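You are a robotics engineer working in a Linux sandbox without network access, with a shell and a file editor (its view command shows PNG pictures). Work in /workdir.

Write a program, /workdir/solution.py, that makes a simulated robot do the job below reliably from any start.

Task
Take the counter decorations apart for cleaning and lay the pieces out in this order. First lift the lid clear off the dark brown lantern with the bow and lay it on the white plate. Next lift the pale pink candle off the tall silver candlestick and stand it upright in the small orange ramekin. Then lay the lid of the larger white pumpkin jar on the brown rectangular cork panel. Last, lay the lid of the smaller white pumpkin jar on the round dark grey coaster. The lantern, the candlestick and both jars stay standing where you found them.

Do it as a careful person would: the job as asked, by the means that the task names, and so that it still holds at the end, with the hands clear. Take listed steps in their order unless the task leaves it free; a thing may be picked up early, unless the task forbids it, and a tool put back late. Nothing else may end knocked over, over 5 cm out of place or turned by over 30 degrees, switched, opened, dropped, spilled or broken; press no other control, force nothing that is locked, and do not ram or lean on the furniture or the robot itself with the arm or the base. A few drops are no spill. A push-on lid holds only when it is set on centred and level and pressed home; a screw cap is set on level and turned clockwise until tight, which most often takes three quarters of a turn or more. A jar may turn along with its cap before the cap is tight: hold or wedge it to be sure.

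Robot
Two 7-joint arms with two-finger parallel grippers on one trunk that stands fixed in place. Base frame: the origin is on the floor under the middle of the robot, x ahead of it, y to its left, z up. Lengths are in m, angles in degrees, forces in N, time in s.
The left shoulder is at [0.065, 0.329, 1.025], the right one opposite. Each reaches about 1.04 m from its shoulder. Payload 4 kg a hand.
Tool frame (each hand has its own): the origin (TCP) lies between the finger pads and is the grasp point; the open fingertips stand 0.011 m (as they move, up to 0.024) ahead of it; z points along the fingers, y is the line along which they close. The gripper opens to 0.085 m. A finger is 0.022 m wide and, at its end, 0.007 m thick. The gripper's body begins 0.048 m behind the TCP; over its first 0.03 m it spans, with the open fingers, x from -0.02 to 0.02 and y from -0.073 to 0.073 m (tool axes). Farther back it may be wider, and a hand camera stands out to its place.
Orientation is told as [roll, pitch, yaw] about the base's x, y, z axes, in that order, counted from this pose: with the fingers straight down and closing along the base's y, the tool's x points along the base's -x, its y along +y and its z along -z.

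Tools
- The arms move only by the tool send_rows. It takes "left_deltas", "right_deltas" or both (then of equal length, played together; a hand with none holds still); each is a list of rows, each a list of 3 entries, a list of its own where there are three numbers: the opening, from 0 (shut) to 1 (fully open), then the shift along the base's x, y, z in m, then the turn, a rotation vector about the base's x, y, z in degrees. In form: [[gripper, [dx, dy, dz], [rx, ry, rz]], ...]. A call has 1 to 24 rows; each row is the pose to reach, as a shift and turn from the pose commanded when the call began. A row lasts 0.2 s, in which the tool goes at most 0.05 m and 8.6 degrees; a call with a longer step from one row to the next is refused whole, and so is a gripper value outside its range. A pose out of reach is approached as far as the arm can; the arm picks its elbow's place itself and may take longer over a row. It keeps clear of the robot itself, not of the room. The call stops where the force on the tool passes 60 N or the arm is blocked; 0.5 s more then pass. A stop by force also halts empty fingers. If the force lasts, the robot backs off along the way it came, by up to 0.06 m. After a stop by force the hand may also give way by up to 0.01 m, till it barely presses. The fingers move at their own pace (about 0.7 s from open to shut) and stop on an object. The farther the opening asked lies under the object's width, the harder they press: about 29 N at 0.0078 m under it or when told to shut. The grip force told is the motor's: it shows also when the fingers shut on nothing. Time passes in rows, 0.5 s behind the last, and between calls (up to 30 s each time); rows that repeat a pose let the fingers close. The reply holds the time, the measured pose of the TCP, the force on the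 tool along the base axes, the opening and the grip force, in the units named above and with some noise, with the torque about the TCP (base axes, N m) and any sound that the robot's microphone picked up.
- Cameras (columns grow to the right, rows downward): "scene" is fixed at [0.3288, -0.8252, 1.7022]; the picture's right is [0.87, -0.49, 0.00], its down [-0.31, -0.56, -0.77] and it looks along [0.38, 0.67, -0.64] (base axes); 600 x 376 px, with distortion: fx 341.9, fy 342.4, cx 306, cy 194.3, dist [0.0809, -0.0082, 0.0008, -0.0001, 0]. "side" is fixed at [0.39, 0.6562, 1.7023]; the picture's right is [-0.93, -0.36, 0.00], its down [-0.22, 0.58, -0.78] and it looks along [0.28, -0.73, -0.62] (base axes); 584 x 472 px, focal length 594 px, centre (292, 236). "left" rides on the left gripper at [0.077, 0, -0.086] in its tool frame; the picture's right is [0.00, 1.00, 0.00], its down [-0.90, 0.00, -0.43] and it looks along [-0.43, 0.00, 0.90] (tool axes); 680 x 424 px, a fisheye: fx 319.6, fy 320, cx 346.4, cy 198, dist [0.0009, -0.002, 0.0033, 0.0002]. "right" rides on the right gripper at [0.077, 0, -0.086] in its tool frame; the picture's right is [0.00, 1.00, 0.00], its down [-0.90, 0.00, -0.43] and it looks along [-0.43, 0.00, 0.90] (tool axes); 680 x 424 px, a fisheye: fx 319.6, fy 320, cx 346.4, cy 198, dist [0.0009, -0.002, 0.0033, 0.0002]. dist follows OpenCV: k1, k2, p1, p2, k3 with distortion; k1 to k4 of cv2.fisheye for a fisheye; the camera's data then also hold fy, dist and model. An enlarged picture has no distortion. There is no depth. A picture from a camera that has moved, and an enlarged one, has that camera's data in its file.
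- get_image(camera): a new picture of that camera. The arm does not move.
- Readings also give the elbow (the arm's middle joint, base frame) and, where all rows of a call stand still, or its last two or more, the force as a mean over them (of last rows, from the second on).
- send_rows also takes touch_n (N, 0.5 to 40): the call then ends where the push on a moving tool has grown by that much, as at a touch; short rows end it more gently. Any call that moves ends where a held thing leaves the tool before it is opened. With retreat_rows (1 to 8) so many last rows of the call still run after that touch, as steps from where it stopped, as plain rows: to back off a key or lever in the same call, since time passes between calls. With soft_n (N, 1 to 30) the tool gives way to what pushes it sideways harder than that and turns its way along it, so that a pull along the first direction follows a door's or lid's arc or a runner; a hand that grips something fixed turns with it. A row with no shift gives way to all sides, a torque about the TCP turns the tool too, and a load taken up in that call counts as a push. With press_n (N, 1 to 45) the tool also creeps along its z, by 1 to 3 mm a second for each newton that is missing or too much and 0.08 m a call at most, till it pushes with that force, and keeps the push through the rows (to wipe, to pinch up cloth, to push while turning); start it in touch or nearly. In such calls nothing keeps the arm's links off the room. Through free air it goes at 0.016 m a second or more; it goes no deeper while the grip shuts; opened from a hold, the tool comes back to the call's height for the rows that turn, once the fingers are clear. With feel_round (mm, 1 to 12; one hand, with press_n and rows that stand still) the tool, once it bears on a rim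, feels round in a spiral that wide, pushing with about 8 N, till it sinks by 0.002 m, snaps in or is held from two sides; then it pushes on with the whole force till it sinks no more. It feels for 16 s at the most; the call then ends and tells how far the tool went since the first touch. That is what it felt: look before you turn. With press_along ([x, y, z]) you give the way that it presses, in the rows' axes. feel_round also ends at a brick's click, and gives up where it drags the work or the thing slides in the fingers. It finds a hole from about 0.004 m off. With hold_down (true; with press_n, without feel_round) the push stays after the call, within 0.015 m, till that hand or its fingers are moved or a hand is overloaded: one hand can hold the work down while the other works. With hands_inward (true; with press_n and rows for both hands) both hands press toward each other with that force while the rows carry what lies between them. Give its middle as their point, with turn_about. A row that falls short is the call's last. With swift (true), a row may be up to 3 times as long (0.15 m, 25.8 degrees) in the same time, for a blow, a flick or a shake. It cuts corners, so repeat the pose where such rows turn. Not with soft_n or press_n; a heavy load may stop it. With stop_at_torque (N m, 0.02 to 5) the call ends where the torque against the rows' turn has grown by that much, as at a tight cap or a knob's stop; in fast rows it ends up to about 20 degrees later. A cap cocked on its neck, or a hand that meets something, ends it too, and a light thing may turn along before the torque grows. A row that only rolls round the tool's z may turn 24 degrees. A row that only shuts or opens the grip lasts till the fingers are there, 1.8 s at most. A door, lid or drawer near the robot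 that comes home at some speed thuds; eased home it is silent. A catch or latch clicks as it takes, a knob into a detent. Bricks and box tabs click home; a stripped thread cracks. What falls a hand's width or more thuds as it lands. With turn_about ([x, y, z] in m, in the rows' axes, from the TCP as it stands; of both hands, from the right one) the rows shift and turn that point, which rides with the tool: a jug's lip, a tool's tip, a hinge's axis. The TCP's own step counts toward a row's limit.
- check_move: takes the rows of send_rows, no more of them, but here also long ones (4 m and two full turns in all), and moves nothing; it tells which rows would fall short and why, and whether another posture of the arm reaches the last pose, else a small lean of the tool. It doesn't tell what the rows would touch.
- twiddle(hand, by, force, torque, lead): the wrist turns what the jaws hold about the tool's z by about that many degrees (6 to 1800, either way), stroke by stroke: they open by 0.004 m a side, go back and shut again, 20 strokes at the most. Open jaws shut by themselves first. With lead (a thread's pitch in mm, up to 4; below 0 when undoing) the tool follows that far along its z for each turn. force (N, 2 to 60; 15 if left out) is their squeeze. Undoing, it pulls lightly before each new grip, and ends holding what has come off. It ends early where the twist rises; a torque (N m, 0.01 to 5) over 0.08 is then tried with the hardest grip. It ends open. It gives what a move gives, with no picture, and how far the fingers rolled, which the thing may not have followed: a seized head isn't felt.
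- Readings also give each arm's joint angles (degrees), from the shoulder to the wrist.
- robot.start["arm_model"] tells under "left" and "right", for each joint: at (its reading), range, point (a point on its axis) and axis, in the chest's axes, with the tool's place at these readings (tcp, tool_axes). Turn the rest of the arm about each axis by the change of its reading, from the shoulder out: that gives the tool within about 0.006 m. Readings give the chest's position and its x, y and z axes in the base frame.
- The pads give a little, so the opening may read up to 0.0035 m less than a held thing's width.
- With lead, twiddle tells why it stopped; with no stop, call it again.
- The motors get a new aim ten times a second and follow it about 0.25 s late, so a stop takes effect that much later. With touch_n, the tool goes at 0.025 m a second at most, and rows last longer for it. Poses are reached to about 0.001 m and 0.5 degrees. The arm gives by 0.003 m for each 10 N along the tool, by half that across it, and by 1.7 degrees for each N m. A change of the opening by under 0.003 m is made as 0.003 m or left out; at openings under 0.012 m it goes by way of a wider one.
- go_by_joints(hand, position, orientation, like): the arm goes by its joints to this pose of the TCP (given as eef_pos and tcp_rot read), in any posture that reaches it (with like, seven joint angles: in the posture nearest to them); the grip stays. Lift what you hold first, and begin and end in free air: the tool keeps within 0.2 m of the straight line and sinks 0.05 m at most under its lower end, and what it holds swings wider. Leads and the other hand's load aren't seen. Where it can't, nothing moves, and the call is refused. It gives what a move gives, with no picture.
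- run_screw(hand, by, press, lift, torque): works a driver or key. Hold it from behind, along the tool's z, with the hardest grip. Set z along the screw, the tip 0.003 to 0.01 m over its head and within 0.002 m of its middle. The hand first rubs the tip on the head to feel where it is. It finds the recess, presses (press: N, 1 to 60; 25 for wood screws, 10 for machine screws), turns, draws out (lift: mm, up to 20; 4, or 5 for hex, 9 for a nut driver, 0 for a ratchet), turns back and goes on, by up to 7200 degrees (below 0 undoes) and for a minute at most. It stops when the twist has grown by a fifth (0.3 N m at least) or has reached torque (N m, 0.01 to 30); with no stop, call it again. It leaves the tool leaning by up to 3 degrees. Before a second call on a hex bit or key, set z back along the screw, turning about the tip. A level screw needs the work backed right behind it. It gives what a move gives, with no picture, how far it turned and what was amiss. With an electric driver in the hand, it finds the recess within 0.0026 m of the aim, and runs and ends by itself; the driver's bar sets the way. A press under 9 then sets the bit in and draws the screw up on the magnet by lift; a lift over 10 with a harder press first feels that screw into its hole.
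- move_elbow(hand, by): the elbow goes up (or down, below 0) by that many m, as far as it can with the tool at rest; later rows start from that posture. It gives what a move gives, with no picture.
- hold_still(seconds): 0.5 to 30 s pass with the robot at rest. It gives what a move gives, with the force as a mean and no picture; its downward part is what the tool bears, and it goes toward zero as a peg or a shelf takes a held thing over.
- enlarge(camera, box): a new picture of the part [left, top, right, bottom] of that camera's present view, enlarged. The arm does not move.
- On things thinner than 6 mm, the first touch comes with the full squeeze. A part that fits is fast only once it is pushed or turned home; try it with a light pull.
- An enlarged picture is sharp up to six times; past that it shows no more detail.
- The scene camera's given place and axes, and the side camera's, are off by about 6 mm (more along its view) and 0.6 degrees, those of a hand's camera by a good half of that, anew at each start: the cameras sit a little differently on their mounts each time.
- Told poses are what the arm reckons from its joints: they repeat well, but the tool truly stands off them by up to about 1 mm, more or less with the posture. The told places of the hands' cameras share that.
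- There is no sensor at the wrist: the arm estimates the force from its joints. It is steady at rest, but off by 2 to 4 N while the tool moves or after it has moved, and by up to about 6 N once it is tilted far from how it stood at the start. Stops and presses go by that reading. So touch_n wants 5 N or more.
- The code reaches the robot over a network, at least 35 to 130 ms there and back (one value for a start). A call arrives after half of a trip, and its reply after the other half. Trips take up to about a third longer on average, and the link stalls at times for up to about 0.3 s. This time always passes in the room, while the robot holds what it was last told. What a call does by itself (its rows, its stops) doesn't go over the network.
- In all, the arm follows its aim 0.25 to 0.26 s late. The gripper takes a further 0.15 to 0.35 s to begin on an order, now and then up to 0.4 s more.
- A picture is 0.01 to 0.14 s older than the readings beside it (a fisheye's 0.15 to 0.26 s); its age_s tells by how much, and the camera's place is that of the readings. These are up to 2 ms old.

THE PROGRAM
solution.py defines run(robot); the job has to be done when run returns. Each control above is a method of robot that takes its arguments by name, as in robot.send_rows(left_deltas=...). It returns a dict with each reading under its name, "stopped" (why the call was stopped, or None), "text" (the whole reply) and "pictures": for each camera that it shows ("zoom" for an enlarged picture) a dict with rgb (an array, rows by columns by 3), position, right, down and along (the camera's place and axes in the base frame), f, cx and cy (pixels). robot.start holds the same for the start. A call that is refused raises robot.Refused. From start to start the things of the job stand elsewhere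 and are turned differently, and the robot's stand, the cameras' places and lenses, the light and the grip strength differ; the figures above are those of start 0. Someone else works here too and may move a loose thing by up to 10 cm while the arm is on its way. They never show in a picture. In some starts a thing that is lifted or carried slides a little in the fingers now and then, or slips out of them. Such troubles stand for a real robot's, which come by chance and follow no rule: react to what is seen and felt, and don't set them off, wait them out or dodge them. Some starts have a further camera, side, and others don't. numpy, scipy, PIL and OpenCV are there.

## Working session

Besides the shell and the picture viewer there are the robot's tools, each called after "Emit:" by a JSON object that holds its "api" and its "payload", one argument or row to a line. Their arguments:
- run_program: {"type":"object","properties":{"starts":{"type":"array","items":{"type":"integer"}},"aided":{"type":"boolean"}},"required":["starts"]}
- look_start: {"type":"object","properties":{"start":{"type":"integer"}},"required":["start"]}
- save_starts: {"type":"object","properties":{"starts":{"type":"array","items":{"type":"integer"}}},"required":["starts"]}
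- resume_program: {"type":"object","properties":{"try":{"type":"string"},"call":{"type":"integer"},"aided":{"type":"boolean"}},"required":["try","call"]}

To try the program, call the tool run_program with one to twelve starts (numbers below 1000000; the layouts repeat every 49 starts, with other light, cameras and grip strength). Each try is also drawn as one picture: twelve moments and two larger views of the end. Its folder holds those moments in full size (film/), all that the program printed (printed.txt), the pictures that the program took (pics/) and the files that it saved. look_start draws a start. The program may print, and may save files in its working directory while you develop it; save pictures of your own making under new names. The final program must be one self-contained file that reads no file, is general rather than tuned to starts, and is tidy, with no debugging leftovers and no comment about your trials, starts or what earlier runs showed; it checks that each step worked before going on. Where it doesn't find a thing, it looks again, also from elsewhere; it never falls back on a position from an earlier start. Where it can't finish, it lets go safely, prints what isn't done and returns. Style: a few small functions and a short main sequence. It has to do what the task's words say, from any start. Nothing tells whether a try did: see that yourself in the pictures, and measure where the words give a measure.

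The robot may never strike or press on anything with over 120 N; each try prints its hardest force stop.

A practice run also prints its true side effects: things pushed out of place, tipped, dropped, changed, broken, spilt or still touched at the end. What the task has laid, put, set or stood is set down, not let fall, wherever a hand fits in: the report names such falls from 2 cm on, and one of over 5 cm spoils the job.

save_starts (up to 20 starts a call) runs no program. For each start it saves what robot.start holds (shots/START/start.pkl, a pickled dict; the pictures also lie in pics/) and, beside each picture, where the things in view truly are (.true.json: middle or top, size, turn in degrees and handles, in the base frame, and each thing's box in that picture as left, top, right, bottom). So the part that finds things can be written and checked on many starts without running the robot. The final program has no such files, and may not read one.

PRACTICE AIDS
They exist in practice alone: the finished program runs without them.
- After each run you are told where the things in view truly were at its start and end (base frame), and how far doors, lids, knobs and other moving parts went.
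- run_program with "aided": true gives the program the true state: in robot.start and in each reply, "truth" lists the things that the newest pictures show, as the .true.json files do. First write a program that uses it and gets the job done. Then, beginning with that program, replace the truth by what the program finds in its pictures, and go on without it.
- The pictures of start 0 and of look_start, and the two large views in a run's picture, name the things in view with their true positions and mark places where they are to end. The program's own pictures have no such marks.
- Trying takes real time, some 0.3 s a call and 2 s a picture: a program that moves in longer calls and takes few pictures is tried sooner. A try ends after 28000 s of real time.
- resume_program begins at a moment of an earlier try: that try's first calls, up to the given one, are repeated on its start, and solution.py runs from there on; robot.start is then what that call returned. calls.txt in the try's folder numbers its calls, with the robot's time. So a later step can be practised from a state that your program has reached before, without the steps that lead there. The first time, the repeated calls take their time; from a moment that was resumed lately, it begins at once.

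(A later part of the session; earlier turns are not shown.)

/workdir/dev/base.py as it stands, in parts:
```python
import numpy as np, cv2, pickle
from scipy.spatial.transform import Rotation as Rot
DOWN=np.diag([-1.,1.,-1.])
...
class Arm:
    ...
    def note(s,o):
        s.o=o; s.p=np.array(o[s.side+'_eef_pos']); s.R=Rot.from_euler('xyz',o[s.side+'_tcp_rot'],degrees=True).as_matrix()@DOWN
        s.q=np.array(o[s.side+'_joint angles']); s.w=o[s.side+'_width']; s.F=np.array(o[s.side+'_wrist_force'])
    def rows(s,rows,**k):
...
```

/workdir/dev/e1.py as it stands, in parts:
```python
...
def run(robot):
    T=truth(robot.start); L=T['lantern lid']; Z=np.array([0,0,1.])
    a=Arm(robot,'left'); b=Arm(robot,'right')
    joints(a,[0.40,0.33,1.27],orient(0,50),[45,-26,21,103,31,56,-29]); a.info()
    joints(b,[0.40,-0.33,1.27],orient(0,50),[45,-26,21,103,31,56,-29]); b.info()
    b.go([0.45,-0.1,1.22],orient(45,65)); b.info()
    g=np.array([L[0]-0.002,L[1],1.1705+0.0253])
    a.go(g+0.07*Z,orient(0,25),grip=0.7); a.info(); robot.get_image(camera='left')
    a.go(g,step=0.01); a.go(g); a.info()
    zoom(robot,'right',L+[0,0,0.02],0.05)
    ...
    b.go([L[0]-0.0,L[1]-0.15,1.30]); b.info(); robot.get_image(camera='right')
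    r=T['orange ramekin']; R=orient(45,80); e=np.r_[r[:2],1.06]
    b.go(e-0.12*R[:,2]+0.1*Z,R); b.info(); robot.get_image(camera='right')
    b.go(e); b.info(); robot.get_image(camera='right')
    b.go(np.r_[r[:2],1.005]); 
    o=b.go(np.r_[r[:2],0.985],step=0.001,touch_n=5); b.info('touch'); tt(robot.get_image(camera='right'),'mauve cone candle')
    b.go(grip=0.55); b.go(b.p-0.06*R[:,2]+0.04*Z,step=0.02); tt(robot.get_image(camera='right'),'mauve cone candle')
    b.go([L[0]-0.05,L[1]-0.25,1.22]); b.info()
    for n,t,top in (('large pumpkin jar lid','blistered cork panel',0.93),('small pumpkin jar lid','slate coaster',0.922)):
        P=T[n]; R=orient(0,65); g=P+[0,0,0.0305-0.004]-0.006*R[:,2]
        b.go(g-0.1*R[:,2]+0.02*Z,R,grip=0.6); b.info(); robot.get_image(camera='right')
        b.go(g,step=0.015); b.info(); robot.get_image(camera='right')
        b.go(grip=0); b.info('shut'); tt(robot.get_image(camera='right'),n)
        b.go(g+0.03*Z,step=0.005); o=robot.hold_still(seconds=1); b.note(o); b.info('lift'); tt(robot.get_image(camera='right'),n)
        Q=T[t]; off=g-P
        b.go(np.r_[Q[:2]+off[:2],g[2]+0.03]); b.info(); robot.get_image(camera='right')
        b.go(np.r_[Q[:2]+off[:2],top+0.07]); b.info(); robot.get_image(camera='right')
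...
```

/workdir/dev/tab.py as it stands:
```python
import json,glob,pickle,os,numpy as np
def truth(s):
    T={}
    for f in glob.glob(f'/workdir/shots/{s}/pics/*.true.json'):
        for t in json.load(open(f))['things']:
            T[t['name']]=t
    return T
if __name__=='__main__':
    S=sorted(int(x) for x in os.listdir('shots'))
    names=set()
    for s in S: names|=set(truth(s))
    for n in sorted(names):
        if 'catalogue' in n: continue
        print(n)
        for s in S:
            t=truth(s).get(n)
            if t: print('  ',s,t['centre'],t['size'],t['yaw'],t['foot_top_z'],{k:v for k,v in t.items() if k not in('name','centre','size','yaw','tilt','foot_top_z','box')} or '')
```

View /workdir/dev/m1.png

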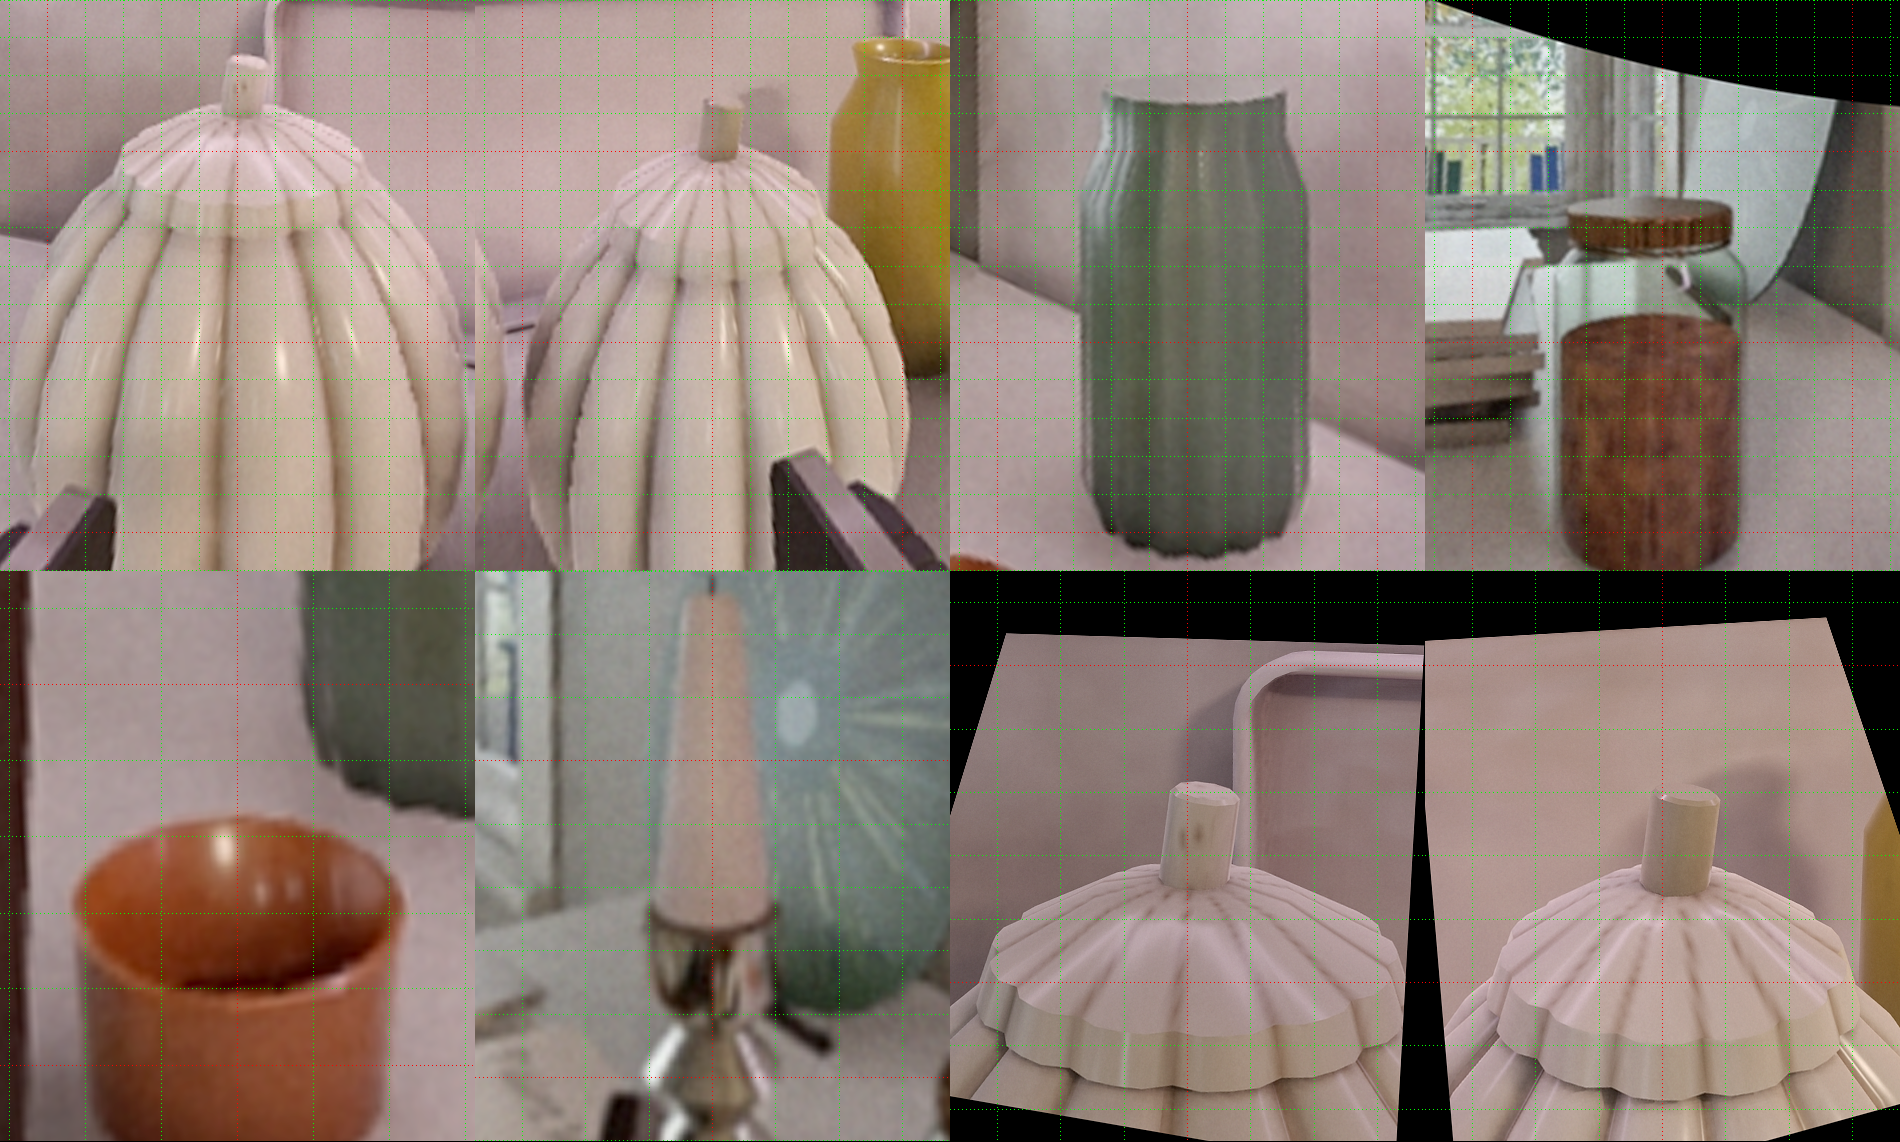

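```bash
cd /workdir; cat > dev/p_head.py <<'E'
"""Take the counter decorations apart and lay the pieces out."""
from collections import namedtuple

import cv2
import numpy as np
from scipy.spatial.transform import Rotation

UP = np.array([0.0, 0.0, 1.0])
COUNTER = 0.915
CABINET_FROM_EDGE, CABINET_UNDERSIDE, WALL_FROM_EDGE = 0.275, 1.366, 0.59

Shape = namedtuple("Shape", "core profile")
SHAPES = {
    "lantern": Shape((0.06, 0.06), [(0, 0), (0, 0.217)]),
    "bow": Shape((0.008, 0.075), [(0, 0.1), (0, 0.285)]),
    "lantern lid": Shape((0.06, 0.06), [(0, 0), (0, 0.012)]),
    "knob": Shape((0, 0), [(0.05, 0.012), (0.035, 0.026), (0.022, 0.038), (0.02, 0.045)]),
    "candlestick": Shape((0, 0), [(0.062, 0), (0.021, 0.04), (0.021, 0.3)]),
    "candle": Shape((0, 0), [(0.018, 0), (0.013, 0.047), (0.0075, 0.094)]),
    "large jar": Shape((0, 0), [(0.065, 0), (0.1, 0.04), (0.113, 0.09), (0.106, 0.125), (0.09, 0.155), (0.065, 0.185)]),
    "small jar": Shape((0, 0), [(0.055, 0), (0.085, 0.035), (0.096, 0.08), (0.09, 0.112), (0.076, 0.139), (0.055, 0.165)]),
    "large lid": Shape((0, 0), [(0.066, 0), (0.066, 0.014), (0.0112, 0.033), (0.0112, 0.06)]),
    "small lid": Shape((0, 0), [(0.057, 0), (0.057, 0.014), (0.0112, 0.033), (0.0112, 0.06)]),
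    "plate": Shape((0, 0), [(0.1, 0), (0.1, 0.02)]),
    "ramekin": Shape((0, 0), [(0.038, 0), (0.044, 0.045)]),
    "cork panel": Shape((0.12, 0.06), [(0, 0), (0, 0.015)]),
    "coaster": Shape((0, 0), [(0.048, 0), (0.048, 0.007)]),
    "green vase": Shape((0, 0), [(0.048, 0), (0.059, 0.03), (0.059, 0.18), (0.048, 0.21), (0.048, 0.235)]),
    "yellow vase": Shape((0, 0), [(0.04, 0), (0.058, 0.06), (0.058, 0.15), (0.036, 0.2), (0.038, 0.221)]),
    "storage jar": Shape((0, 0), [(0.049, 0), (0.049, 0.14), (0.044, 0.165)]),
    "basket": Shape((0.075, 0.115), [(0.01, 0), (0.015, 0.18)]),
    "books": Shape((0.14, 0.25), [(0, 0), (0, 0.085)]),
}


class Trouble(Exception):
    """A step did not go as it should."""


E
cat > dev/p_move.py <<'E'
# ---------------------------------------------------------------- moving
# A pose is (x, y, z, heading, tilt): the fingers lean from straight down by tilt toward
# heading, close along a level line, and the hand's camera is on top.

FINGERS_DOWN = np.diag([-1.0, 1.0, -1.0])
CAMERA_IN_HAND = np.array([0.077, 0.0, -0.086])
FULL_OPENING = 0.085
HAND_BALLS = [(0, 0, z, 0.039) for z in np.arange(-0.09, -0.25, -0.03)] + [
    (0, 0, -0.275, 0.048), (0, 0, -0.309, 0.052), (-0.04, 0, -0.103, 0.022),
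    (0.075, 0, -0.095, 0.021), (0.052, -0.027, -0.148, 0.023), (0.052, 0.027, -0.148, 0.023)]


def ahead(heading):
    angle = np.radians(heading)
    return np.stack([np.cos(angle), np.sin(angle), 0 * angle], -1)


def tool_axes(pose):
    forward, tilt = ahead(pose[..., 3]), np.radians(pose[..., 4:5])
    x, z = forward * np.cos(tilt) + UP * np.sin(tilt), forward * np.sin(tilt) - UP * np.cos(tilt)
    return np.stack([x, np.cross(z, x), z], -1)


def shifted(pose, shift):
    return np.concatenate([pose[..., :3] + shift, pose[..., 3:]], -1)


def solid_distance(points, shape, place):
    """Distance of points from a thing, taken as a stack of slabs."""
    rel, forward = points - place[:3], ahead(place[3])
    flat = np.abs([rel @ forward, rel @ np.cross(UP, forward)]).T - shape.core
    out = np.linalg.norm(np.maximum(flat, 0), axis=1) + np.minimum(flat.max(1), 0)
    r, z = np.array(shape.profile).T
    side = out[:, None] - np.maximum(r[1:], r[:-1])
    over = np.maximum(z[:-1] - rel[:, 2:], rel[:, 2:] - z[1:])
    return (np.hypot(np.maximum(side, 0), np.maximum(over, 0)) + np.minimum(np.maximum(side, over), 0)).min(1)


def room_distance(points, edge, places):
    """Distance of points from the furniture and from the things on the counter."""
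    depth, z = (points - edge[:3]) @ ahead(edge[3]), points[:, 2]
    blocks = [(-depth, z - COUNTER), (CABINET_FROM_EDGE - depth, CABINET_UNDERSIDE - z)]
    gap = np.min([np.hypot(np.maximum(a, 0), np.maximum(b, 0)) + np.minimum(np.maximum(a, b), 0)
                  for a, b in blocks] + [WALL_FROM_EDGE - depth], 0)
    for name, place in places.items():
        shape = SHAPES[name]
        radius, top = np.max(shape.profile, 0) + (np.hypot(*shape.core) + 0.12, place[2] + 0.12)
        near = (z < top) & ((points[:, 0] - place[0]) ** 2 + (points[:, 1] - place[1]) ** 2 < radius ** 2)
        gap[near] = np.minimum(gap[near], solid_distance(points[near], shape, place))
    return gap


def minimise(cost, low, high, count=160, rounds=5):
    """Random search that narrows round its best samples; the box's middle is among the first."""
    rng = np.random.default_rng(0)
    low, high = np.array(low, float), np.array(high, float)
    samples = np.vstack([(low + high) / 2, rng.uniform(low, high, (2 * count, len(low)))])
    for k in range(rounds):
        best = samples[np.argsort(cost(samples))[:count // 16]]
        spread = (high - low) * 0.14 * 0.6 ** k
        samples = np.vstack([best, np.clip(rng.normal(best[rng.integers(len(best), size=count)], spread), low, high)])
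    return best[0]


def polyline(corners, steps=4):
    """Poses along straight legs; corners is (..., corner, 5)."""
    at = np.linspace(0, corners.shape[-2] - 1, (corners.shape[-2] - 1) * steps + 1)
    return np.array([np.interp(at, np.arange(len(unit)), unit) for unit in np.eye(corners.shape[-2])]).T @ corners


def arc(start, goal, bends, count):
    """Poses along cubic curves from start to goal whose two inner control points are bent aside."""
    t = np.linspace(0, 1, count + 1)[:, None]
    return start + t * (goal - start) + np.hstack([3 * t * (1 - t) ** 2, 3 * t * t * (1 - t)]) @ bends


class Arm:
    """One arm: its readings, a model of its links, and its moves."""

    def __init__(self, cell, side):
        self.cell, self.side = cell, side
        self.opening, self.load = FULL_OPENING, np.zeros((0, 4))
        start = cell.robot.start
        model, chest = start["arm_model"][side], np.array(start["chest axes"])
        self.zero, self.limits = np.radians(model["at"]), np.radians(model["range"])
        self.points = np.array(model["point"] + [model["tcp"]]) @ chest + start["chest position"]
        self.axes = np.array(model["axis"]) @ chest
        self.tool = (np.array(model["tool_axes"]) @ chest).T

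    def read(self, what):
        return np.array(self.cell.readings[f"{self.side}_{what}"])

    @property
    def frame(self):
        return Rotation.from_euler("xyz", self.read("tcp_rot"), degrees=True).as_matrix() @ FINGERS_DOWN

    @property
    def pose(self):
        _, y, z = self.frame.T
        heading = np.degrees(np.arctan2(y[0], -y[1]))
        return np.r_[self.read("eef_pos"), heading, np.degrees(np.arctan2(z @ ahead(heading), -z[2]))]

    def chain(self, joints):
        """Joint points (with the TCP last), joint axes and tool axes for many postures."""
        turn, points, axes = np.eye(3)[None], [np.tile(self.points[0], (len(joints), 1))], []
        for j, axis in enumerate(self.axes):
            turn = turn @ Rotation.from_rotvec(np.outer(joints[:, j] - self.zero[j], axis)).as_matrix()
            axes.append(turn @ axis)
            points.append(points[-1] + turn @ (self.points[j + 1] - self.points[j]))
        return np.stack(points, 1), np.stack(axes, 1), turn @ self.tool

    def track(self, joints, poses, steps):
        """Follow poses by the least motion of the joints, as the controller does."""
        wanted = tool_axes(poses)
        for k in range(steps + 1):
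            points, axes, tool = self.chain(joints)
            turn = Rotation.from_matrix(wanted @ tool.transpose(0, 2, 1)).as_rotvec()
            error = np.hstack([poses[:, :3] - points[:, 7], 0.3 * turn])
            if k == steps:
                return joints, points, np.linalg.norm(error, axis=1)
            lever = np.concatenate([np.cross(axes, points[:, 7:] - points[:, :7]), 0.3 * axes], 2)
            step = (lever @ np.linalg.solve(lever.transpose(0, 2, 1) @ lever + 2e-4 * np.eye(6), error[..., None]))[..., 0]
            joints = np.clip(joints + step / np.maximum(1, np.abs(step).max(1, keepdims=True) / 0.4), *self.limits.T)

    def balls(self, poses, points):
        """Centres and radii of balls that cover the links, the hand and its load."""
        half = self.opening / 2
        fingers = [(0, s * y, z, r) for s in (-1, 1) for y, z, r in (
            (half + 0.005, 0.012, 0.012), (half + 0.006, -0.008, 0.012), (half + 0.012, -0.032, 0.021),
            (half / 2 + 0.031, -0.058, 0.02), (0.046, -0.08, 0.02))]
        hand = np.vstack([HAND_BALLS, fingers, self.load])
        links = polyline(points[:, [1, 3, 5]], 6)[:, 3:-1]
        centres = poses[:, None, :3] + hand[:, :3] @ tool_axes(poses).transpose(0, 2, 1)
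        return np.hstack([links, centres]), np.r_[np.full(links.shape[1], 0.05), hand[:, 3]]

    def risk(self, paths, skip=()):
        """For each path a cost for nearness and strain, and its least clearance (below 0 if out of reach)."""
        joints, cost, least = np.tile(np.radians(self.read("joint angles")), (len(paths), 1)), 0, 1
        lead_in = arc(self.pose, paths[:, :1], np.zeros((2, 5)), 6)
        for poses in lead_in.transpose(1, 0, 2)[1:]:
            joints = self.track(joints, poses, 2)[0]
        for poses in paths.transpose(1, 0, 2):
            joints, points, miss = self.track(joints, poses, 3)
            centres, radii = self.balls(poses, points)
            gaps = self.cell.distance(centres, self, skip) - radii
            slack = np.minimum(joints - self.limits[:, 0], self.limits[:, 1] - joints)
            cost = cost + np.exp(-np.maximum(gaps, -0.03) / 0.008).sum(1) + np.exp(-slack / 0.08).sum(1) + miss * 1000
            least = np.minimum(least, np.where(miss < 0.004, gaps.min(1), -miss))
        return cost, least

    def choose(self, legs, low, high, skip=(), price=None):
        """Of the moves that legs makes from parameters between low and high, the safest."""
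        def cost(params):
            return self.risk(polyline(legs(params)), skip)[0] + (price(params) if price else 0)
        corners = legs(minimise(cost, low, high)[None])
        least = self.risk(polyline(corners), skip)[1][0]
        DEBUG('choose', self.side, corners[0], least)
        if least < 0:
            raise Trouble("no clear way for the hand")
        return corners[0]

    def travel(self, goal):
        """Go to a pose along a curve that keeps clear of everything known."""
        start = self.pose
        count = int(np.max(np.abs(goal - start) / (0.02, 0.02, 0.02, 5, 5))) + 6
        most = np.tile([0.25, 0.25, 0.25, 40, 8 if len(self.load) else 30], 2)

        def cost(bends):
            return self.risk(arc(start, goal, bends.reshape(-1, 2, 5), count))[0] + 0.3 * ((bends / most) ** 2).sum(1)
        bends = np.zeros(10)
        if cost(bends[None])[0] > 0.3:
            bends = minimise(cost, -most, most, count=64, rounds=7)
        path = arc(start, goal, bends.reshape(2, 5), count)
        least = self.risk(path[None])[1][0]
        DEBUG('travel', self.side, goal, least)
        if least < min(0, self.risk(path[None, :1])[1][0] - 0.002):
            raise Trouble("no clear way for the arm")
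        self.follow(path)

    def follow(self, path, stride=0.03, **options):
        """Send a path as rows; tell whether the arm was stopped on the way."""
        steps = np.diff(path, axis=0)
        work = np.maximum(np.linalg.norm(steps[:, :3], axis=1) / stride, np.hypot(*steps[:, 3:].T) / 7)
        work = np.r_[0, np.cumsum(work + 1e-6)]
        at = np.linspace(0, work[-1], int(work[-1]) + 2)[1:]
        path = np.stack([np.interp(at, work, column) for column in path.T], 1)
        for poses in np.array_split(path, (len(path) + 23) // 24):
            turns = Rotation.from_matrix(tool_axes(poses) @ self.frame.T).as_rotvec(degrees=True)
            shifts = poses[:, :3] - self.read("eef_pos")
            rows = [[self.opening / FULL_OPENING, s.tolist(), t.tolist()] for s, t in zip(shifts, turns)]
            reply = self.cell.call("send_rows", **{self.side + "_deltas": rows}, **options)
            DEBUG('rows', self.side, self.pose, poses[-1], reply)
            if reply["stopped"] and "touch_n" in options:
                return True
            if reply["stopped"] or np.linalg.norm(self.read("eef_pos") - poses[-1, :3]) > 0.008:
                raise Trouble(f"the {self.side} arm fell short: {reply['stopped']}")
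        return False

    def go(self, goal, stride=0.02, **options):
        return self.follow(np.array([self.pose, goal]), stride, **options)

    def set_opening(self, opening):
        self.opening = opening
        self.cell.call("send_rows", **{self.side + "_deltas": [[opening / FULL_OPENING, [0, 0, 0], [0, 0, 0]]]})

    def take_posture(self, pose):
        """Go by the joints to a pose in free air, with the elbow up and outward."""
        out = 1 if self.side == "right" else -1
        angles = Rotation.from_matrix(tool_axes(pose) @ FINGERS_DOWN).as_euler("xyz", degrees=True)
        self.cell.call("go_by_joints", hand=self.side, position=pose[:3].tolist(), orientation=angles.tolist(),
                       like=[45 * out, -35, 15 * out, 105, 35 * out, 55, -35 * out])


E
cat > dev/p_job0.py <<'E'
# ---------------------------------------------------------------- the job

Step = namedtuple("Step", "piece home target side seat tilts corner opening widths lean play")
STEPS = [
    Step("lantern lid", "lantern", "plate", "left", 0.012, (24, 34), (-0.002, 0.0385), 0.06, (0.036, 0.047), 0, 0.002),
    Step("candle", "candlestick", "ramekin", "right", 0.004, (76, 90), (0.0225, 0.064), 0.06, (0.014, 0.032), 10, 0.008),
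    Step("large lid", "large jar", "cork panel", "right", 0.015, (55, 70), (0.011, 0.039), 0.055, (0.018, 0.028), 0, 0.01),
    Step("small lid", "small jar", "coaster", "right", 0.007, (50, 70), (0.011, 0.039), 0.055, (0.018, 0.028), 0, 0.002),
]
REST = {"left": np.array([0.3, 0.33, 1.3, 0, 60]), "right": np.array([0.3, -0.33, 1.3, 0, 60])}
PARTS = {"lantern": ("bow", -0.068), "lantern lid": ("knob", 0)}


class Cell:
    """The robot with its newest readings, and where things are known to stand."""

    def __init__(self, robot):
        self.robot, self.readings = robot, dict(robot.start)
        self.edge, self.places = None, {}
        self.arms = {side: Arm(self, side) for side in REST}

    def call(self, control, **arguments):
        try:
            reply = getattr(self.robot, control)(**arguments)
        except self.robot.Refused as refusal:
            raise Trouble(f"{control} was refused: {refusal}") from None
        self.readings.update(reply)
        WATCH(self, control, arguments, reply)
        return reply

    def other(self, arm):
        return self.arms["left" if arm.side == "right" else "right"]

    def distance(self, points, arm, skip=()):
        """Distance of points from all that an arm could hit, its fellow included."""
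        places = {name: place for name, place in self.places.items() if name not in skip}
        for name, (part, offset) in PARTS.items():
            if name in places:
                places[part] = shifted(places[name], offset * ahead(places[name][3]))
        flat, other = points.reshape(-1, 3), self.other(arm)
        joints = other.chain(np.radians(other.read("joint angles"))[None])[0]
        fellow = cdist(flat, polyline(joints[0, [1, 3, 5, 7]], 5)).min(1) - 0.09
        return np.minimum(room_distance(flat, self.edge, places), fellow).reshape(points.shape[:-1])


def look_at(arm, point, elevations=(35, 75), ranges=(0.28, 0.5), headings=(-100, 100)):
    """Bring a hand's camera to a clear view of a point."""
    def legs(params):
        heading, elevation, distance = params.T
        pose = np.c_[np.tile(point, (len(params), 1)), heading, 104 - elevation]
        sight = tool_axes(np.c_[pose[:, :4], 90 - elevation])[..., 2]
        return shifted(pose, -distance[:, None] * sight - tool_axes(pose) @ CAMERA_IN_HAND)[:, None]

    def price(params):
        pose = legs(params)[:, 0]
        camera = pose[:, :3] + tool_axes(pose) @ CAMERA_IN_HAND
        share = np.linspace(0.2, 0.9, 12)[:, None]
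        gaps = arm.cell.distance(point + share * (camera[:, None] - point), arm) + 0.0
        return np.exp(-gaps / 0.02).sum(1) + params[:, 2]
    low, high = zip(headings, elevations, ranges)
    arm.travel(arm.choose(legs, low, high, price=price)[0])


def grip_poses(step, place, heading, tilt):
    """Poses that put the pads' lowest corner where the piece is to be gripped."""
    pose = np.stack(np.broadcast_arrays(*place[:3], heading, tilt), -1)
    return shifted(pose, step.corner[0] * ahead(heading) + step.corner[1] * UP - tool_axes(pose) @ (-0.011, 0, 0.023))


def pick(cell, step, arm):
    def legs(params):
        grip = grip_poses(step, cell.places[step.piece], *params.T)
        back = 0.07 * UP if step.tilts[1] < 45 else 0.02 * UP - 0.09 * tool_axes(grip)[..., 2]
        return np.stack([shifted(grip, back), grip, shifted(grip, 0.03 * UP)], 1)
    arm.set_opening(step.opening)
    skip = (step.piece, step.home)
    entry, grip, lifted = arm.choose(legs, (-70, step.tilts[0]), (70, step.tilts[1]), (step.piece,), lambda p: (p[:, 0] / 60) ** 2)
    arm.travel(entry)
    SHOT(cell, arm.side, 'entry ' + step.piece, step.piece)
    SYNC(cell)
    place = cell.places[step.piece]
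    entry, grip2, lifted = legs(grip[None, 3:])[0]
    if np.linalg.norm(grip2 - grip) > 0.01:
        raise Trouble(f"the {step.piece} has moved")
    arm.go(grip2, 0.012)
    arm.set_opening(0)
    shape = SHAPES[step.piece]
    turn = ahead(np.arange(0, 360, 22.5))
    outline = shape.profile[0][0] * turn + np.clip(turn * 0.085, -shape.core[0], shape.core[0])
    points = np.vstack([[0, 0, 0], outline @ [ahead(place[3]), ahead(place[3] + 90), UP]]) + place[:3]
    foot = (place[:3] - arm.read("eef_pos")) @ arm.frame
    arm.load = np.c_[(points + 0.012 * UP - arm.read("eef_pos")) @ arm.frame, np.full(len(points), 0.004)]
    del cell.places[step.piece]
    arm.go(shifted(lifted, (0.008 if step.piece == 'lantern lid' else 0) * ahead(0.)), 0.008)
    check_grip(step, arm)
    return foot, grip[4]


def check_grip(step, arm):
    if not step.widths[0] < arm.read("width") < step.widths[1]:
        raise Trouble(f"the {step.piece} is not in the fingers")


def put(cell, step, arm, foot, tilt):
    watcher = cell.other(arm)

    def legs(params):
        heading, lean, dx, dy, slope = params.T
        seat = cell.places[step.target][:3] + np.c_[dx, dy, 0 * dx + step.seat]
        pose = np.c_[seat, heading, tilt + lean]
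        down = shifted(pose, -tool_axes(pose) @ foot)
        hover = shifted(down, (SHAPES[step.target].profile[-1][1] + 0.02) * UP)
        return np.stack([shifted(hover, -0.13 * tool_axes(np.c_[pose[:, :4], slope])[..., 2]), hover, down], 1)
    play, lean = step.play, step.lean + 1e-3

    def price(p):
        return (p[:, 0] / 90) ** 2 + (p[:, 1] / lean) ** 2 + (p[:, 2:4] ** 2).sum(1) / play ** 2 + (p[:, 4] / 90) ** 2
    planned = cell.places[step.target]
    entry, hover, down = arm.choose(legs, (-90, -lean, -play, -play, 0), (90, lean, play, play, 80), (step.target,), price)
    arm.travel(entry)
    check_grip(step, arm)
    SHOT(cell, arm.side, 'carry ' + step.piece)
    look_at(watcher, planned[:3] + (step.seat + 0.03) * UP)
    SHOT(cell, watcher.side, 'watch entry ' + step.target, step.target)
    SHOT(cell, 'scene', 'watch entry ' + step.target)
    for goal in (hover, shifted(down, 0.012 * UP)):
        SYNC(cell)
        if np.linalg.norm(cell.places[step.target][:2] - planned[:2]) > 0.005:
            arm.go(entry)
            rest(watcher)
            return False
        arm.go(goal)
        check_grip(step, arm)
        if goal is hover:
            SHOT(cell, watcher.side, 'watch hover ' + step.target, step.target)
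    arm.go(shifted(down, -0.012 * UP), 0.0012, touch_n=5)
    DEBUG('touch', arm.side, arm.pose - down)
    arm.set_opening(float(arm.read("width")) + 0.018)
    arm.load = arm.load[:0]
    arm.follow(np.array([arm.pose, hover, entry]), 0.015)
    SHOT(cell, watcher.side, 'watch done ' + step.target, step.piece)
    SHOT(cell, arm.side, 'own done ' + step.target, step.piece)
    SYNC(cell)
    rest(watcher)
    return True


def rest(arm):
    if np.abs(arm.pose - REST[arm.side]).max() > 1 or np.abs(arm.pose - REST[arm.side])[:3].max() > 0.01:
        arm.travel(REST[arm.side])
        arm.take_posture(REST[arm.side])


def run(robot):
    cell = Cell(robot)
    SYNC(cell)
    for arm in cell.arms.values():
        arm.take_posture(REST[arm.side])
    for arm in cell.arms.values():
        sign = 1 if arm.side == 'left' else -1
        for pose in ([0.3, 0.52 * sign, 1.3, -12 * sign, 62], [0.3, 0.08 * sign, 1.3, 0, 62]):
            arm.go(np.array(pose), 0.045)
            SHOT(cell, arm.side, 'survey')
        arm.go(REST[arm.side], 0.045)
    SHOT(cell, 'scene', 'survey')
    for step in STEPS:
        arm = cell.arms[step.side]
        for attempt in range(3):
            try:
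                SYNC(cell)
                hold = pick(cell, step, arm)
                while not put(cell, step, arm, *hold):
                    print('target moved')
                rest(arm)
                break
            except Trouble as trouble:
                print('TROUBLE', trouble)
                AFTER(cell, step, arm)
                if 'moved' not in str(trouble):
                    return
    SHOT(cell, 'scene', 'end'); SHOT(cell, 'left', 'end'); SHOT(cell, 'right', 'end')
E
cat > dev/p_aid.py <<'E'


# ---- development aids
import pickle, time
from scipy.spatial.distance import cdist
np.set_printoptions(precision=4, suppress=True, linewidth=200)
NAMES = {'lantern lid': 'lantern lid', 'side plate': 'plate', 'mauve cone candle': 'candle', 'orange ramekin': 'ramekin', 'large pumpkin jar lid': 'large lid',
         'small pumpkin jar lid': 'small lid', 'blistered cork panel': 'cork panel', 'slate coaster': 'coaster', 'silver candlestick': 'candlestick',
         'brown candle lantern': 'lantern', 'large pumpkin jar': 'large jar', 'small pumpkin jar': 'small jar'}
TRUE, SHOTS, STATE = {}, [], {'n': 0}
def note_truth(reply):
    for t in reply.get('truth', []):
        n = NAMES.get(t['name'])
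        if n:
            TRUE[n] = np.r_[t['centre'][:2], t['foot_top_z'][0], t['yaw'] + (90 if 'lantern' in n else 0), t['tilt'], t['centre'][2]]
            if n == 'lantern': TRUE[n][:2] += 0.008 * ahead(TRUE[n][3])[:2]
def WATCH(cell, control, arguments, reply):
    STATE['n'] += 1
    old = dict(TRUE); note_truth(reply)
    held = STATE.get('held')
    for a in cell.arms.values():
        if len(a.load):
            n = [s.piece for s in STEPS if s.piece not in cell.places][0]
            if n in TRUE:
                rel = np.r_[(np.r_[TRUE[n][:2], TRUE[n][5]] - a.read('eef_pos')) @ a.frame]
                if held is None or np.abs(rel - held).max() > 0.0025:
                    print('  HOLD', STATE['n'], n, rel, 'tilt', TRUE[n][4], 'w', a.read('width'), 'tcp', a.pose); STATE['held'] = rel
                old.pop(n, None)
    for n in old:
        if np.abs(old[n][:3] - TRUE[n][:3]).max() > 0.0025:
            print('  MOVED', STATE['n'], control, n, old[n], '->', TRUE[n], 'L', cell.arms['left'].pose, 'R', cell.arms['right'].pose)
    extra = [l for l in reply['text'].split('\n') if any(k in l for k in ('sound', 'heard', 'left the', 'thud', 'slip'))]
    if extra: print('  SOUND', STATE['n'], extra)
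def SYNC(cell):
    if cell.edge is None:
        note_truth(cell.robot.start); L = TRUE['lantern lid'][:2].copy()
        cell.edge = np.r_[L[0] - 0.14, 0, COUNTER, 0]
        for n, o in {'green vase': (.342, .017), 'storage jar': (.2, .208), 'yellow vase': (.31, -.73), 'basket': (.01, -.84), 'books': (0, .56), 'large jar': (.26, -.33), 'small jar': (.23, -.545), 'lantern': (0, 0), 'candlestick': (0, .17)}.items():
            cell.places[n] = np.r_[L + o, COUNTER, 0]; TRUE.setdefault(n, np.r_[cell.places[n], 0, 0])
    carrying = any(len(a.load) for a in cell.arms.values())
    for n, t in TRUE.items():
        if n in cell.places or not carrying: cell.places[n] = t[:4].copy()
def DEBUG(kind, side, *a):
    if kind == 'rows':
        pose, want, r = a
        if r['stopped'] or np.abs(pose - want)[:3].max() > 0.002: print('  rows', STATE['n'], side, pose, want, r[side + '_joint angles'], str(r['stopped'])[:90])
    elif kind == 'choose': print(kind, STATE['n'], side, a[0][-1], 'gap %.3f' % a[1], 'cpu %.0f' % time.process_time())
    elif kind == 'travel': print(kind, STATE['n'], side, a[0], 'gap %.3f' % a[1], 'cpu %.0f' % time.process_time())
    else: print(kind, STATE['n'], side, *a)
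def keep(cell, pic, cam, tag):
    pic = dict(pic); pic['png'] = cv2.imencode('.png', pic.pop('rgb'))[1]
    SHOTS.append(dict(cam=cam, tag=tag, pic=pic, true=dict(TRUE), read={k: v for k, v in cell.readings.items() if k.startswith(('left_', 'right_'))}))
    pickle.dump(SHOTS[-1], open('shot_%02d.pkl' % len(SHOTS), 'wb'))
def SHOT(cell, cam, tag, name=None):
    pic = cell.call('get_image', camera=cam)['pictures'][cam]
    keep(cell, pic, cam, tag)
def AFTER(cell, step, arm):
    cell.call('hold_still', seconds=2)
    for cam in ('scene', 'left', 'right'): SHOT(cell, cam, 'after trouble')
    print('after', step.piece, TRUE[step.piece])
E
cat > dev/fake.py <<'E'
"""Kinematic stand-in for the robot, to test the planner offline."""
import sys, pickle; sys.path.insert(0,'/workdir/dev')
import numpy as np
from tab import truth as tr
def load(files):
    g={}; exec(''.join(open('/workdir/dev/'+f).read() for f in files),g); return g
class Fake:
    class Refused(Exception): pass
    def __init__(s,g,n,move=None):
        s.g=g; s.start=pickle.load(open(f'/workdir/shots/{n}/start.pkl','rb')); s.T=tr(n)
        if move: move(s.T)
        s.start['truth']=[t for t in s.T.values() if 'size' in t]
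        class C: robot=s
        s.arms={k:g['Arm'](C,k) for k in('left','right')}; s.r={k:v for k,v in s.start.items() if k.startswith(('left_','right_'))}; s.held=None
    def reply(s): return dict(s.r,stopped=None,text='',truth=[t for t in s.T.values() if 'size' in t],pictures={})
    def setq(s,side,q):
        Rot=s.g['Rotation']; P,A,R=s.arms[side].chain(q); s.r[side+'_joint angles']=np.degrees(q[0]); s.r[side+'_eef_pos']=P[0,7]
        s.r[side+'_tcp_rot']=Rot.from_matrix(R[0]@s.g['FINGERS_DOWN']).as_euler('xyz',degrees=True)
    def pose(s,p,R):
        h=np.degrees(np.arctan2(R[0,1],-R[1,1])); return np.r_[p,h,np.degrees(np.arctan2(R[:,2]@s.g['ahead'](h),-R[2,2]))][None]
    def go_by_joints(s,hand,position,orientation,like):
        R=s.g['Rotation'].from_euler('xyz',orientation,degrees=True).as_matrix()@s.g['FINGERS_DOWN']
        s.setq(hand,s.arms[hand].track(np.radians([like]),s.pose(position,R),30)[0]); return s.reply()
    def send_rows(s,touch_n=None,**k):
        Rot=s.g['Rotation']; (side,rows),=k.items(); side=side[:-7]
        p=np.array(s.r[side+'_eef_pos']); R=Rot.from_euler('xyz',s.r[side+'_tcp_rot'],degrees=True).as_matrix()@s.g['FINGERS_DOWN']; q=np.radians([s.r[side+'_joint angles']])
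        if touch_n: rows=rows[:len(rows)//2]
        for g,d,t in rows:
            q=s.arms[side].track(q,s.pose(p+d,Rot.from_rotvec(t,degrees=True).as_matrix()@R),4)[0]
        s.setq(side,q); p2=s.r[side+'_eef_pos']
        if g>0: s.r[side+'_width']=g*0.085; s.held=s.held if s.held and s.held[0]!=side else None
        elif not s.held:
            n=min((n for n in s.T if n.endswith(('lid','candle')) and 'size' in s.T[n]),key=lambda n:np.linalg.norm(s.T[n]['centre']-p2))
            s.held=(side,n,(s.T[n]['centre']-p2)@R); s.r[side+'_width']=0.0417 if 'lantern' in n else 0.023
        if s.held and s.held[0]==side:
            t=s.T[s.held[1]]; c=p2+s.arms[side].chain(q)[2][0]@s.held[2]; t['centre']=c; t['foot_top_z']=[c[2]-t['size'][2]/2,0]
        return dict(s.reply(),stopped='touch' if touch_n else None)
    def hold_still(s,seconds): return s.reply()
if __name__=='__main__':
    for n in map(int,sys.argv[1:]):
        g=load(['p_head.py','p_move.py','p_job0.py','p_aid.py']); g['SHOT']=lambda *a:None
        print('== start',n); g['run'](Fake(g,n))
E
OMP_NUM_THREADS=1 python3 dev/fake.py 3 2>&1 | tail -50
```

```text
== start 3
choose 9 left [ 0.6187  0.2     1.226  -0.3881 24.    ] gap 0.031 cpu 1
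travel 9 left [ 0.6187  0.2     1.266  -0.3881 24.    ] gap 0.050 cpu 1
  HOLD 13 lantern lid [-0.0159 -0.      0.0389] tilt 0.0 w 0.0417 tcp [ 0.6267  0.2     1.226  -0.3881 24.    ]
choose 13 left [ 0.5987 -0.02    0.991  -1.8175 24.    ] gap 0.020 cpu 2
travel 13 left [ 0.5959 -0.0199  1.161  -1.8175 24.    ] gap 0.004 cpu 3
choose 14 right [ 0.5224 -0.2377  1.053  70.3789 69.    ] gap 0.078 cpu 3
travel 14 right [ 0.5224 -0.2377  1.053  70.3789 69.    ] gap 0.078 cpu 4
  rows 18 left [ 0.5987 -0.02    0.9916 -1.8175 24.    ] [ 0.5987 -0.02    0.979  -1.8175 24.    ] [-111.9073  -47.4927 -114.7671   71.8899  -39.3025   61.3617   -7.1075] touch
touch 18 left [-0.     -0.      0.0006  0.      0.    ]
travel 20 right [ 0.3  -0.33  1.3   0.   60.  ] gap 0.078 cpu 5
travel 22 left [ 0.3   0.33  1.3   0.   60.  ] gap 0.054 cpu 6
choose 25 right [ 0.6221  0.3717  1.3251 39.6948 76.4814] gap 0.046 cpu 6
travel 25 right [ 0.5548  0.3158  1.3361 39.6948 76.4814] gap 0.060 cpu 6
  HOLD 29 candle [-0.0299 -0.      0.0044] tilt 0.0 w 0.023 tcp [ 0.6221  0.3717  1.3251 39.6948 76.4815]
choose 29 right [ 0.8283  0.1326  0.9991 40.8127 76.5632] gap 0.012 cpu 7
travel 29 right [ 0.7877  0.0976  1.1825 40.8127 76.5632] gap 0.038 cpu 8
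choose 30 left [  0.7541   0.3321   1.1217 -70.2436  53.5524] gap 0.028 cpu 8
travel 30 left [  0.7541   0.3321   1.1217 -70.2436  53.5524] gap 0.025 cpu 9
  rows 34 right [ 0.8283  0.1326  0.9996 40.8127 76.5632] [ 0.8283  0.1326  0.9871 40.8127 76.5632] [ 25.0944  56.283   -1.9818  70.255   32.9814 -26.0079 -25.1339] touch
touch 34 right [-0.      0.      0.0006 -0.      0.    ]
travel 36 left [ 0.3   0.33  1.3   0.   60.  ] gap 0.026 cpu 11
travel 38 right [ 0.3  -0.33  1.3   0.   60.  ] gap 0.069 cpu 12
choose 41 right [ 0.8734 -0.1296  1.1875 -3.7579 69.1381] gap 0.038 cpu 13
travel 41 right [ 0.7895 -0.1241  1.2095 -3.7579 69.1381] gap 0.038 cpu 13
  HOLD 45 large lid [-0.0224 -0.      0.0156] tilt 0.0 w 0.023 tcp [ 0.8734 -0.1296  1.1875 -3.7579 69.1381]
choose 45 right [  0.6142  -0.2089   0.9875 -23.317   69.1381] gap 0.023 cpu 13
travel 45 right [  0.6142  -0.2089   1.1525 -23.317   69.1381] gap 0.037 cpu 14
choose 46 left [  0.5248  -0.0242   1.0404 -62.8755  69.    ] gap 0.035 cpu 15
travel 46 left [  0.5248  -0.0242   1.0404 -62.8755  69.    ] gap 0.034 cpu 16
  rows 50 right [  0.6142  -0.2089   0.988  -23.317   69.1381] [  0.6142  -0.2089   0.9755 -23.317   69.1381] [  39.9764   32.9212    1.236   119.8405  104.9271   58.3797 -151.9652] touch
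touch 50 right [ 0.      0.      0.0006 -0.     -0.    ]
travel 52 left [ 0.3   0.33  1.3   0.   60.  ] gap 0.035 cpu 17
travel 54 right [ 0.3  -0.33  1.3   0.   60.  ] gap 0.205 cpu 17
choose 57 right [ 0.8444 -0.3449  1.1683 -1.2815 66.212 ] gap 0.042 cpu 18
travel 57 right [ 0.7621 -0.343   1.1946 -1.2815 66.212 ] gap 0.060 cpu 19
choose 61 right [ 0.565  -0.3588  0.9803 41.3615 66.2119] gap 0.015 cpu 19
travel 61 right [ 0.5467 -0.3749  1.135  41.3615 66.2119] gap 0.038 cpu 20
choose 62 left [  0.4578  -0.1727   1.0357 -58.6192  69.    ] gap 0.085 cpu 21
travel 62 left [  0.4578  -0.1727   1.0357 -58.6192  69.    ] gap 0.085 cpu 22
  rows 66 right [ 0.565  -0.3588  0.9809 41.3615 66.2119] [ 0.565  -0.3588  0.9683 41.3615 66.2119] [ 94.2438 -74.6259  89.539  122.8601  60.2081  16.6227  17.9554] touch
touch 66 right [ 0.     -0.      0.0006  0.     -0.    ]
travel 68 left [ 0.3   0.33  1.3   0.   60.  ] gap 0.077 cpu 23
travel 70 right [ 0.3  -0.33  1.3   0.   60.  ] gap 0.074 cpu 23
```

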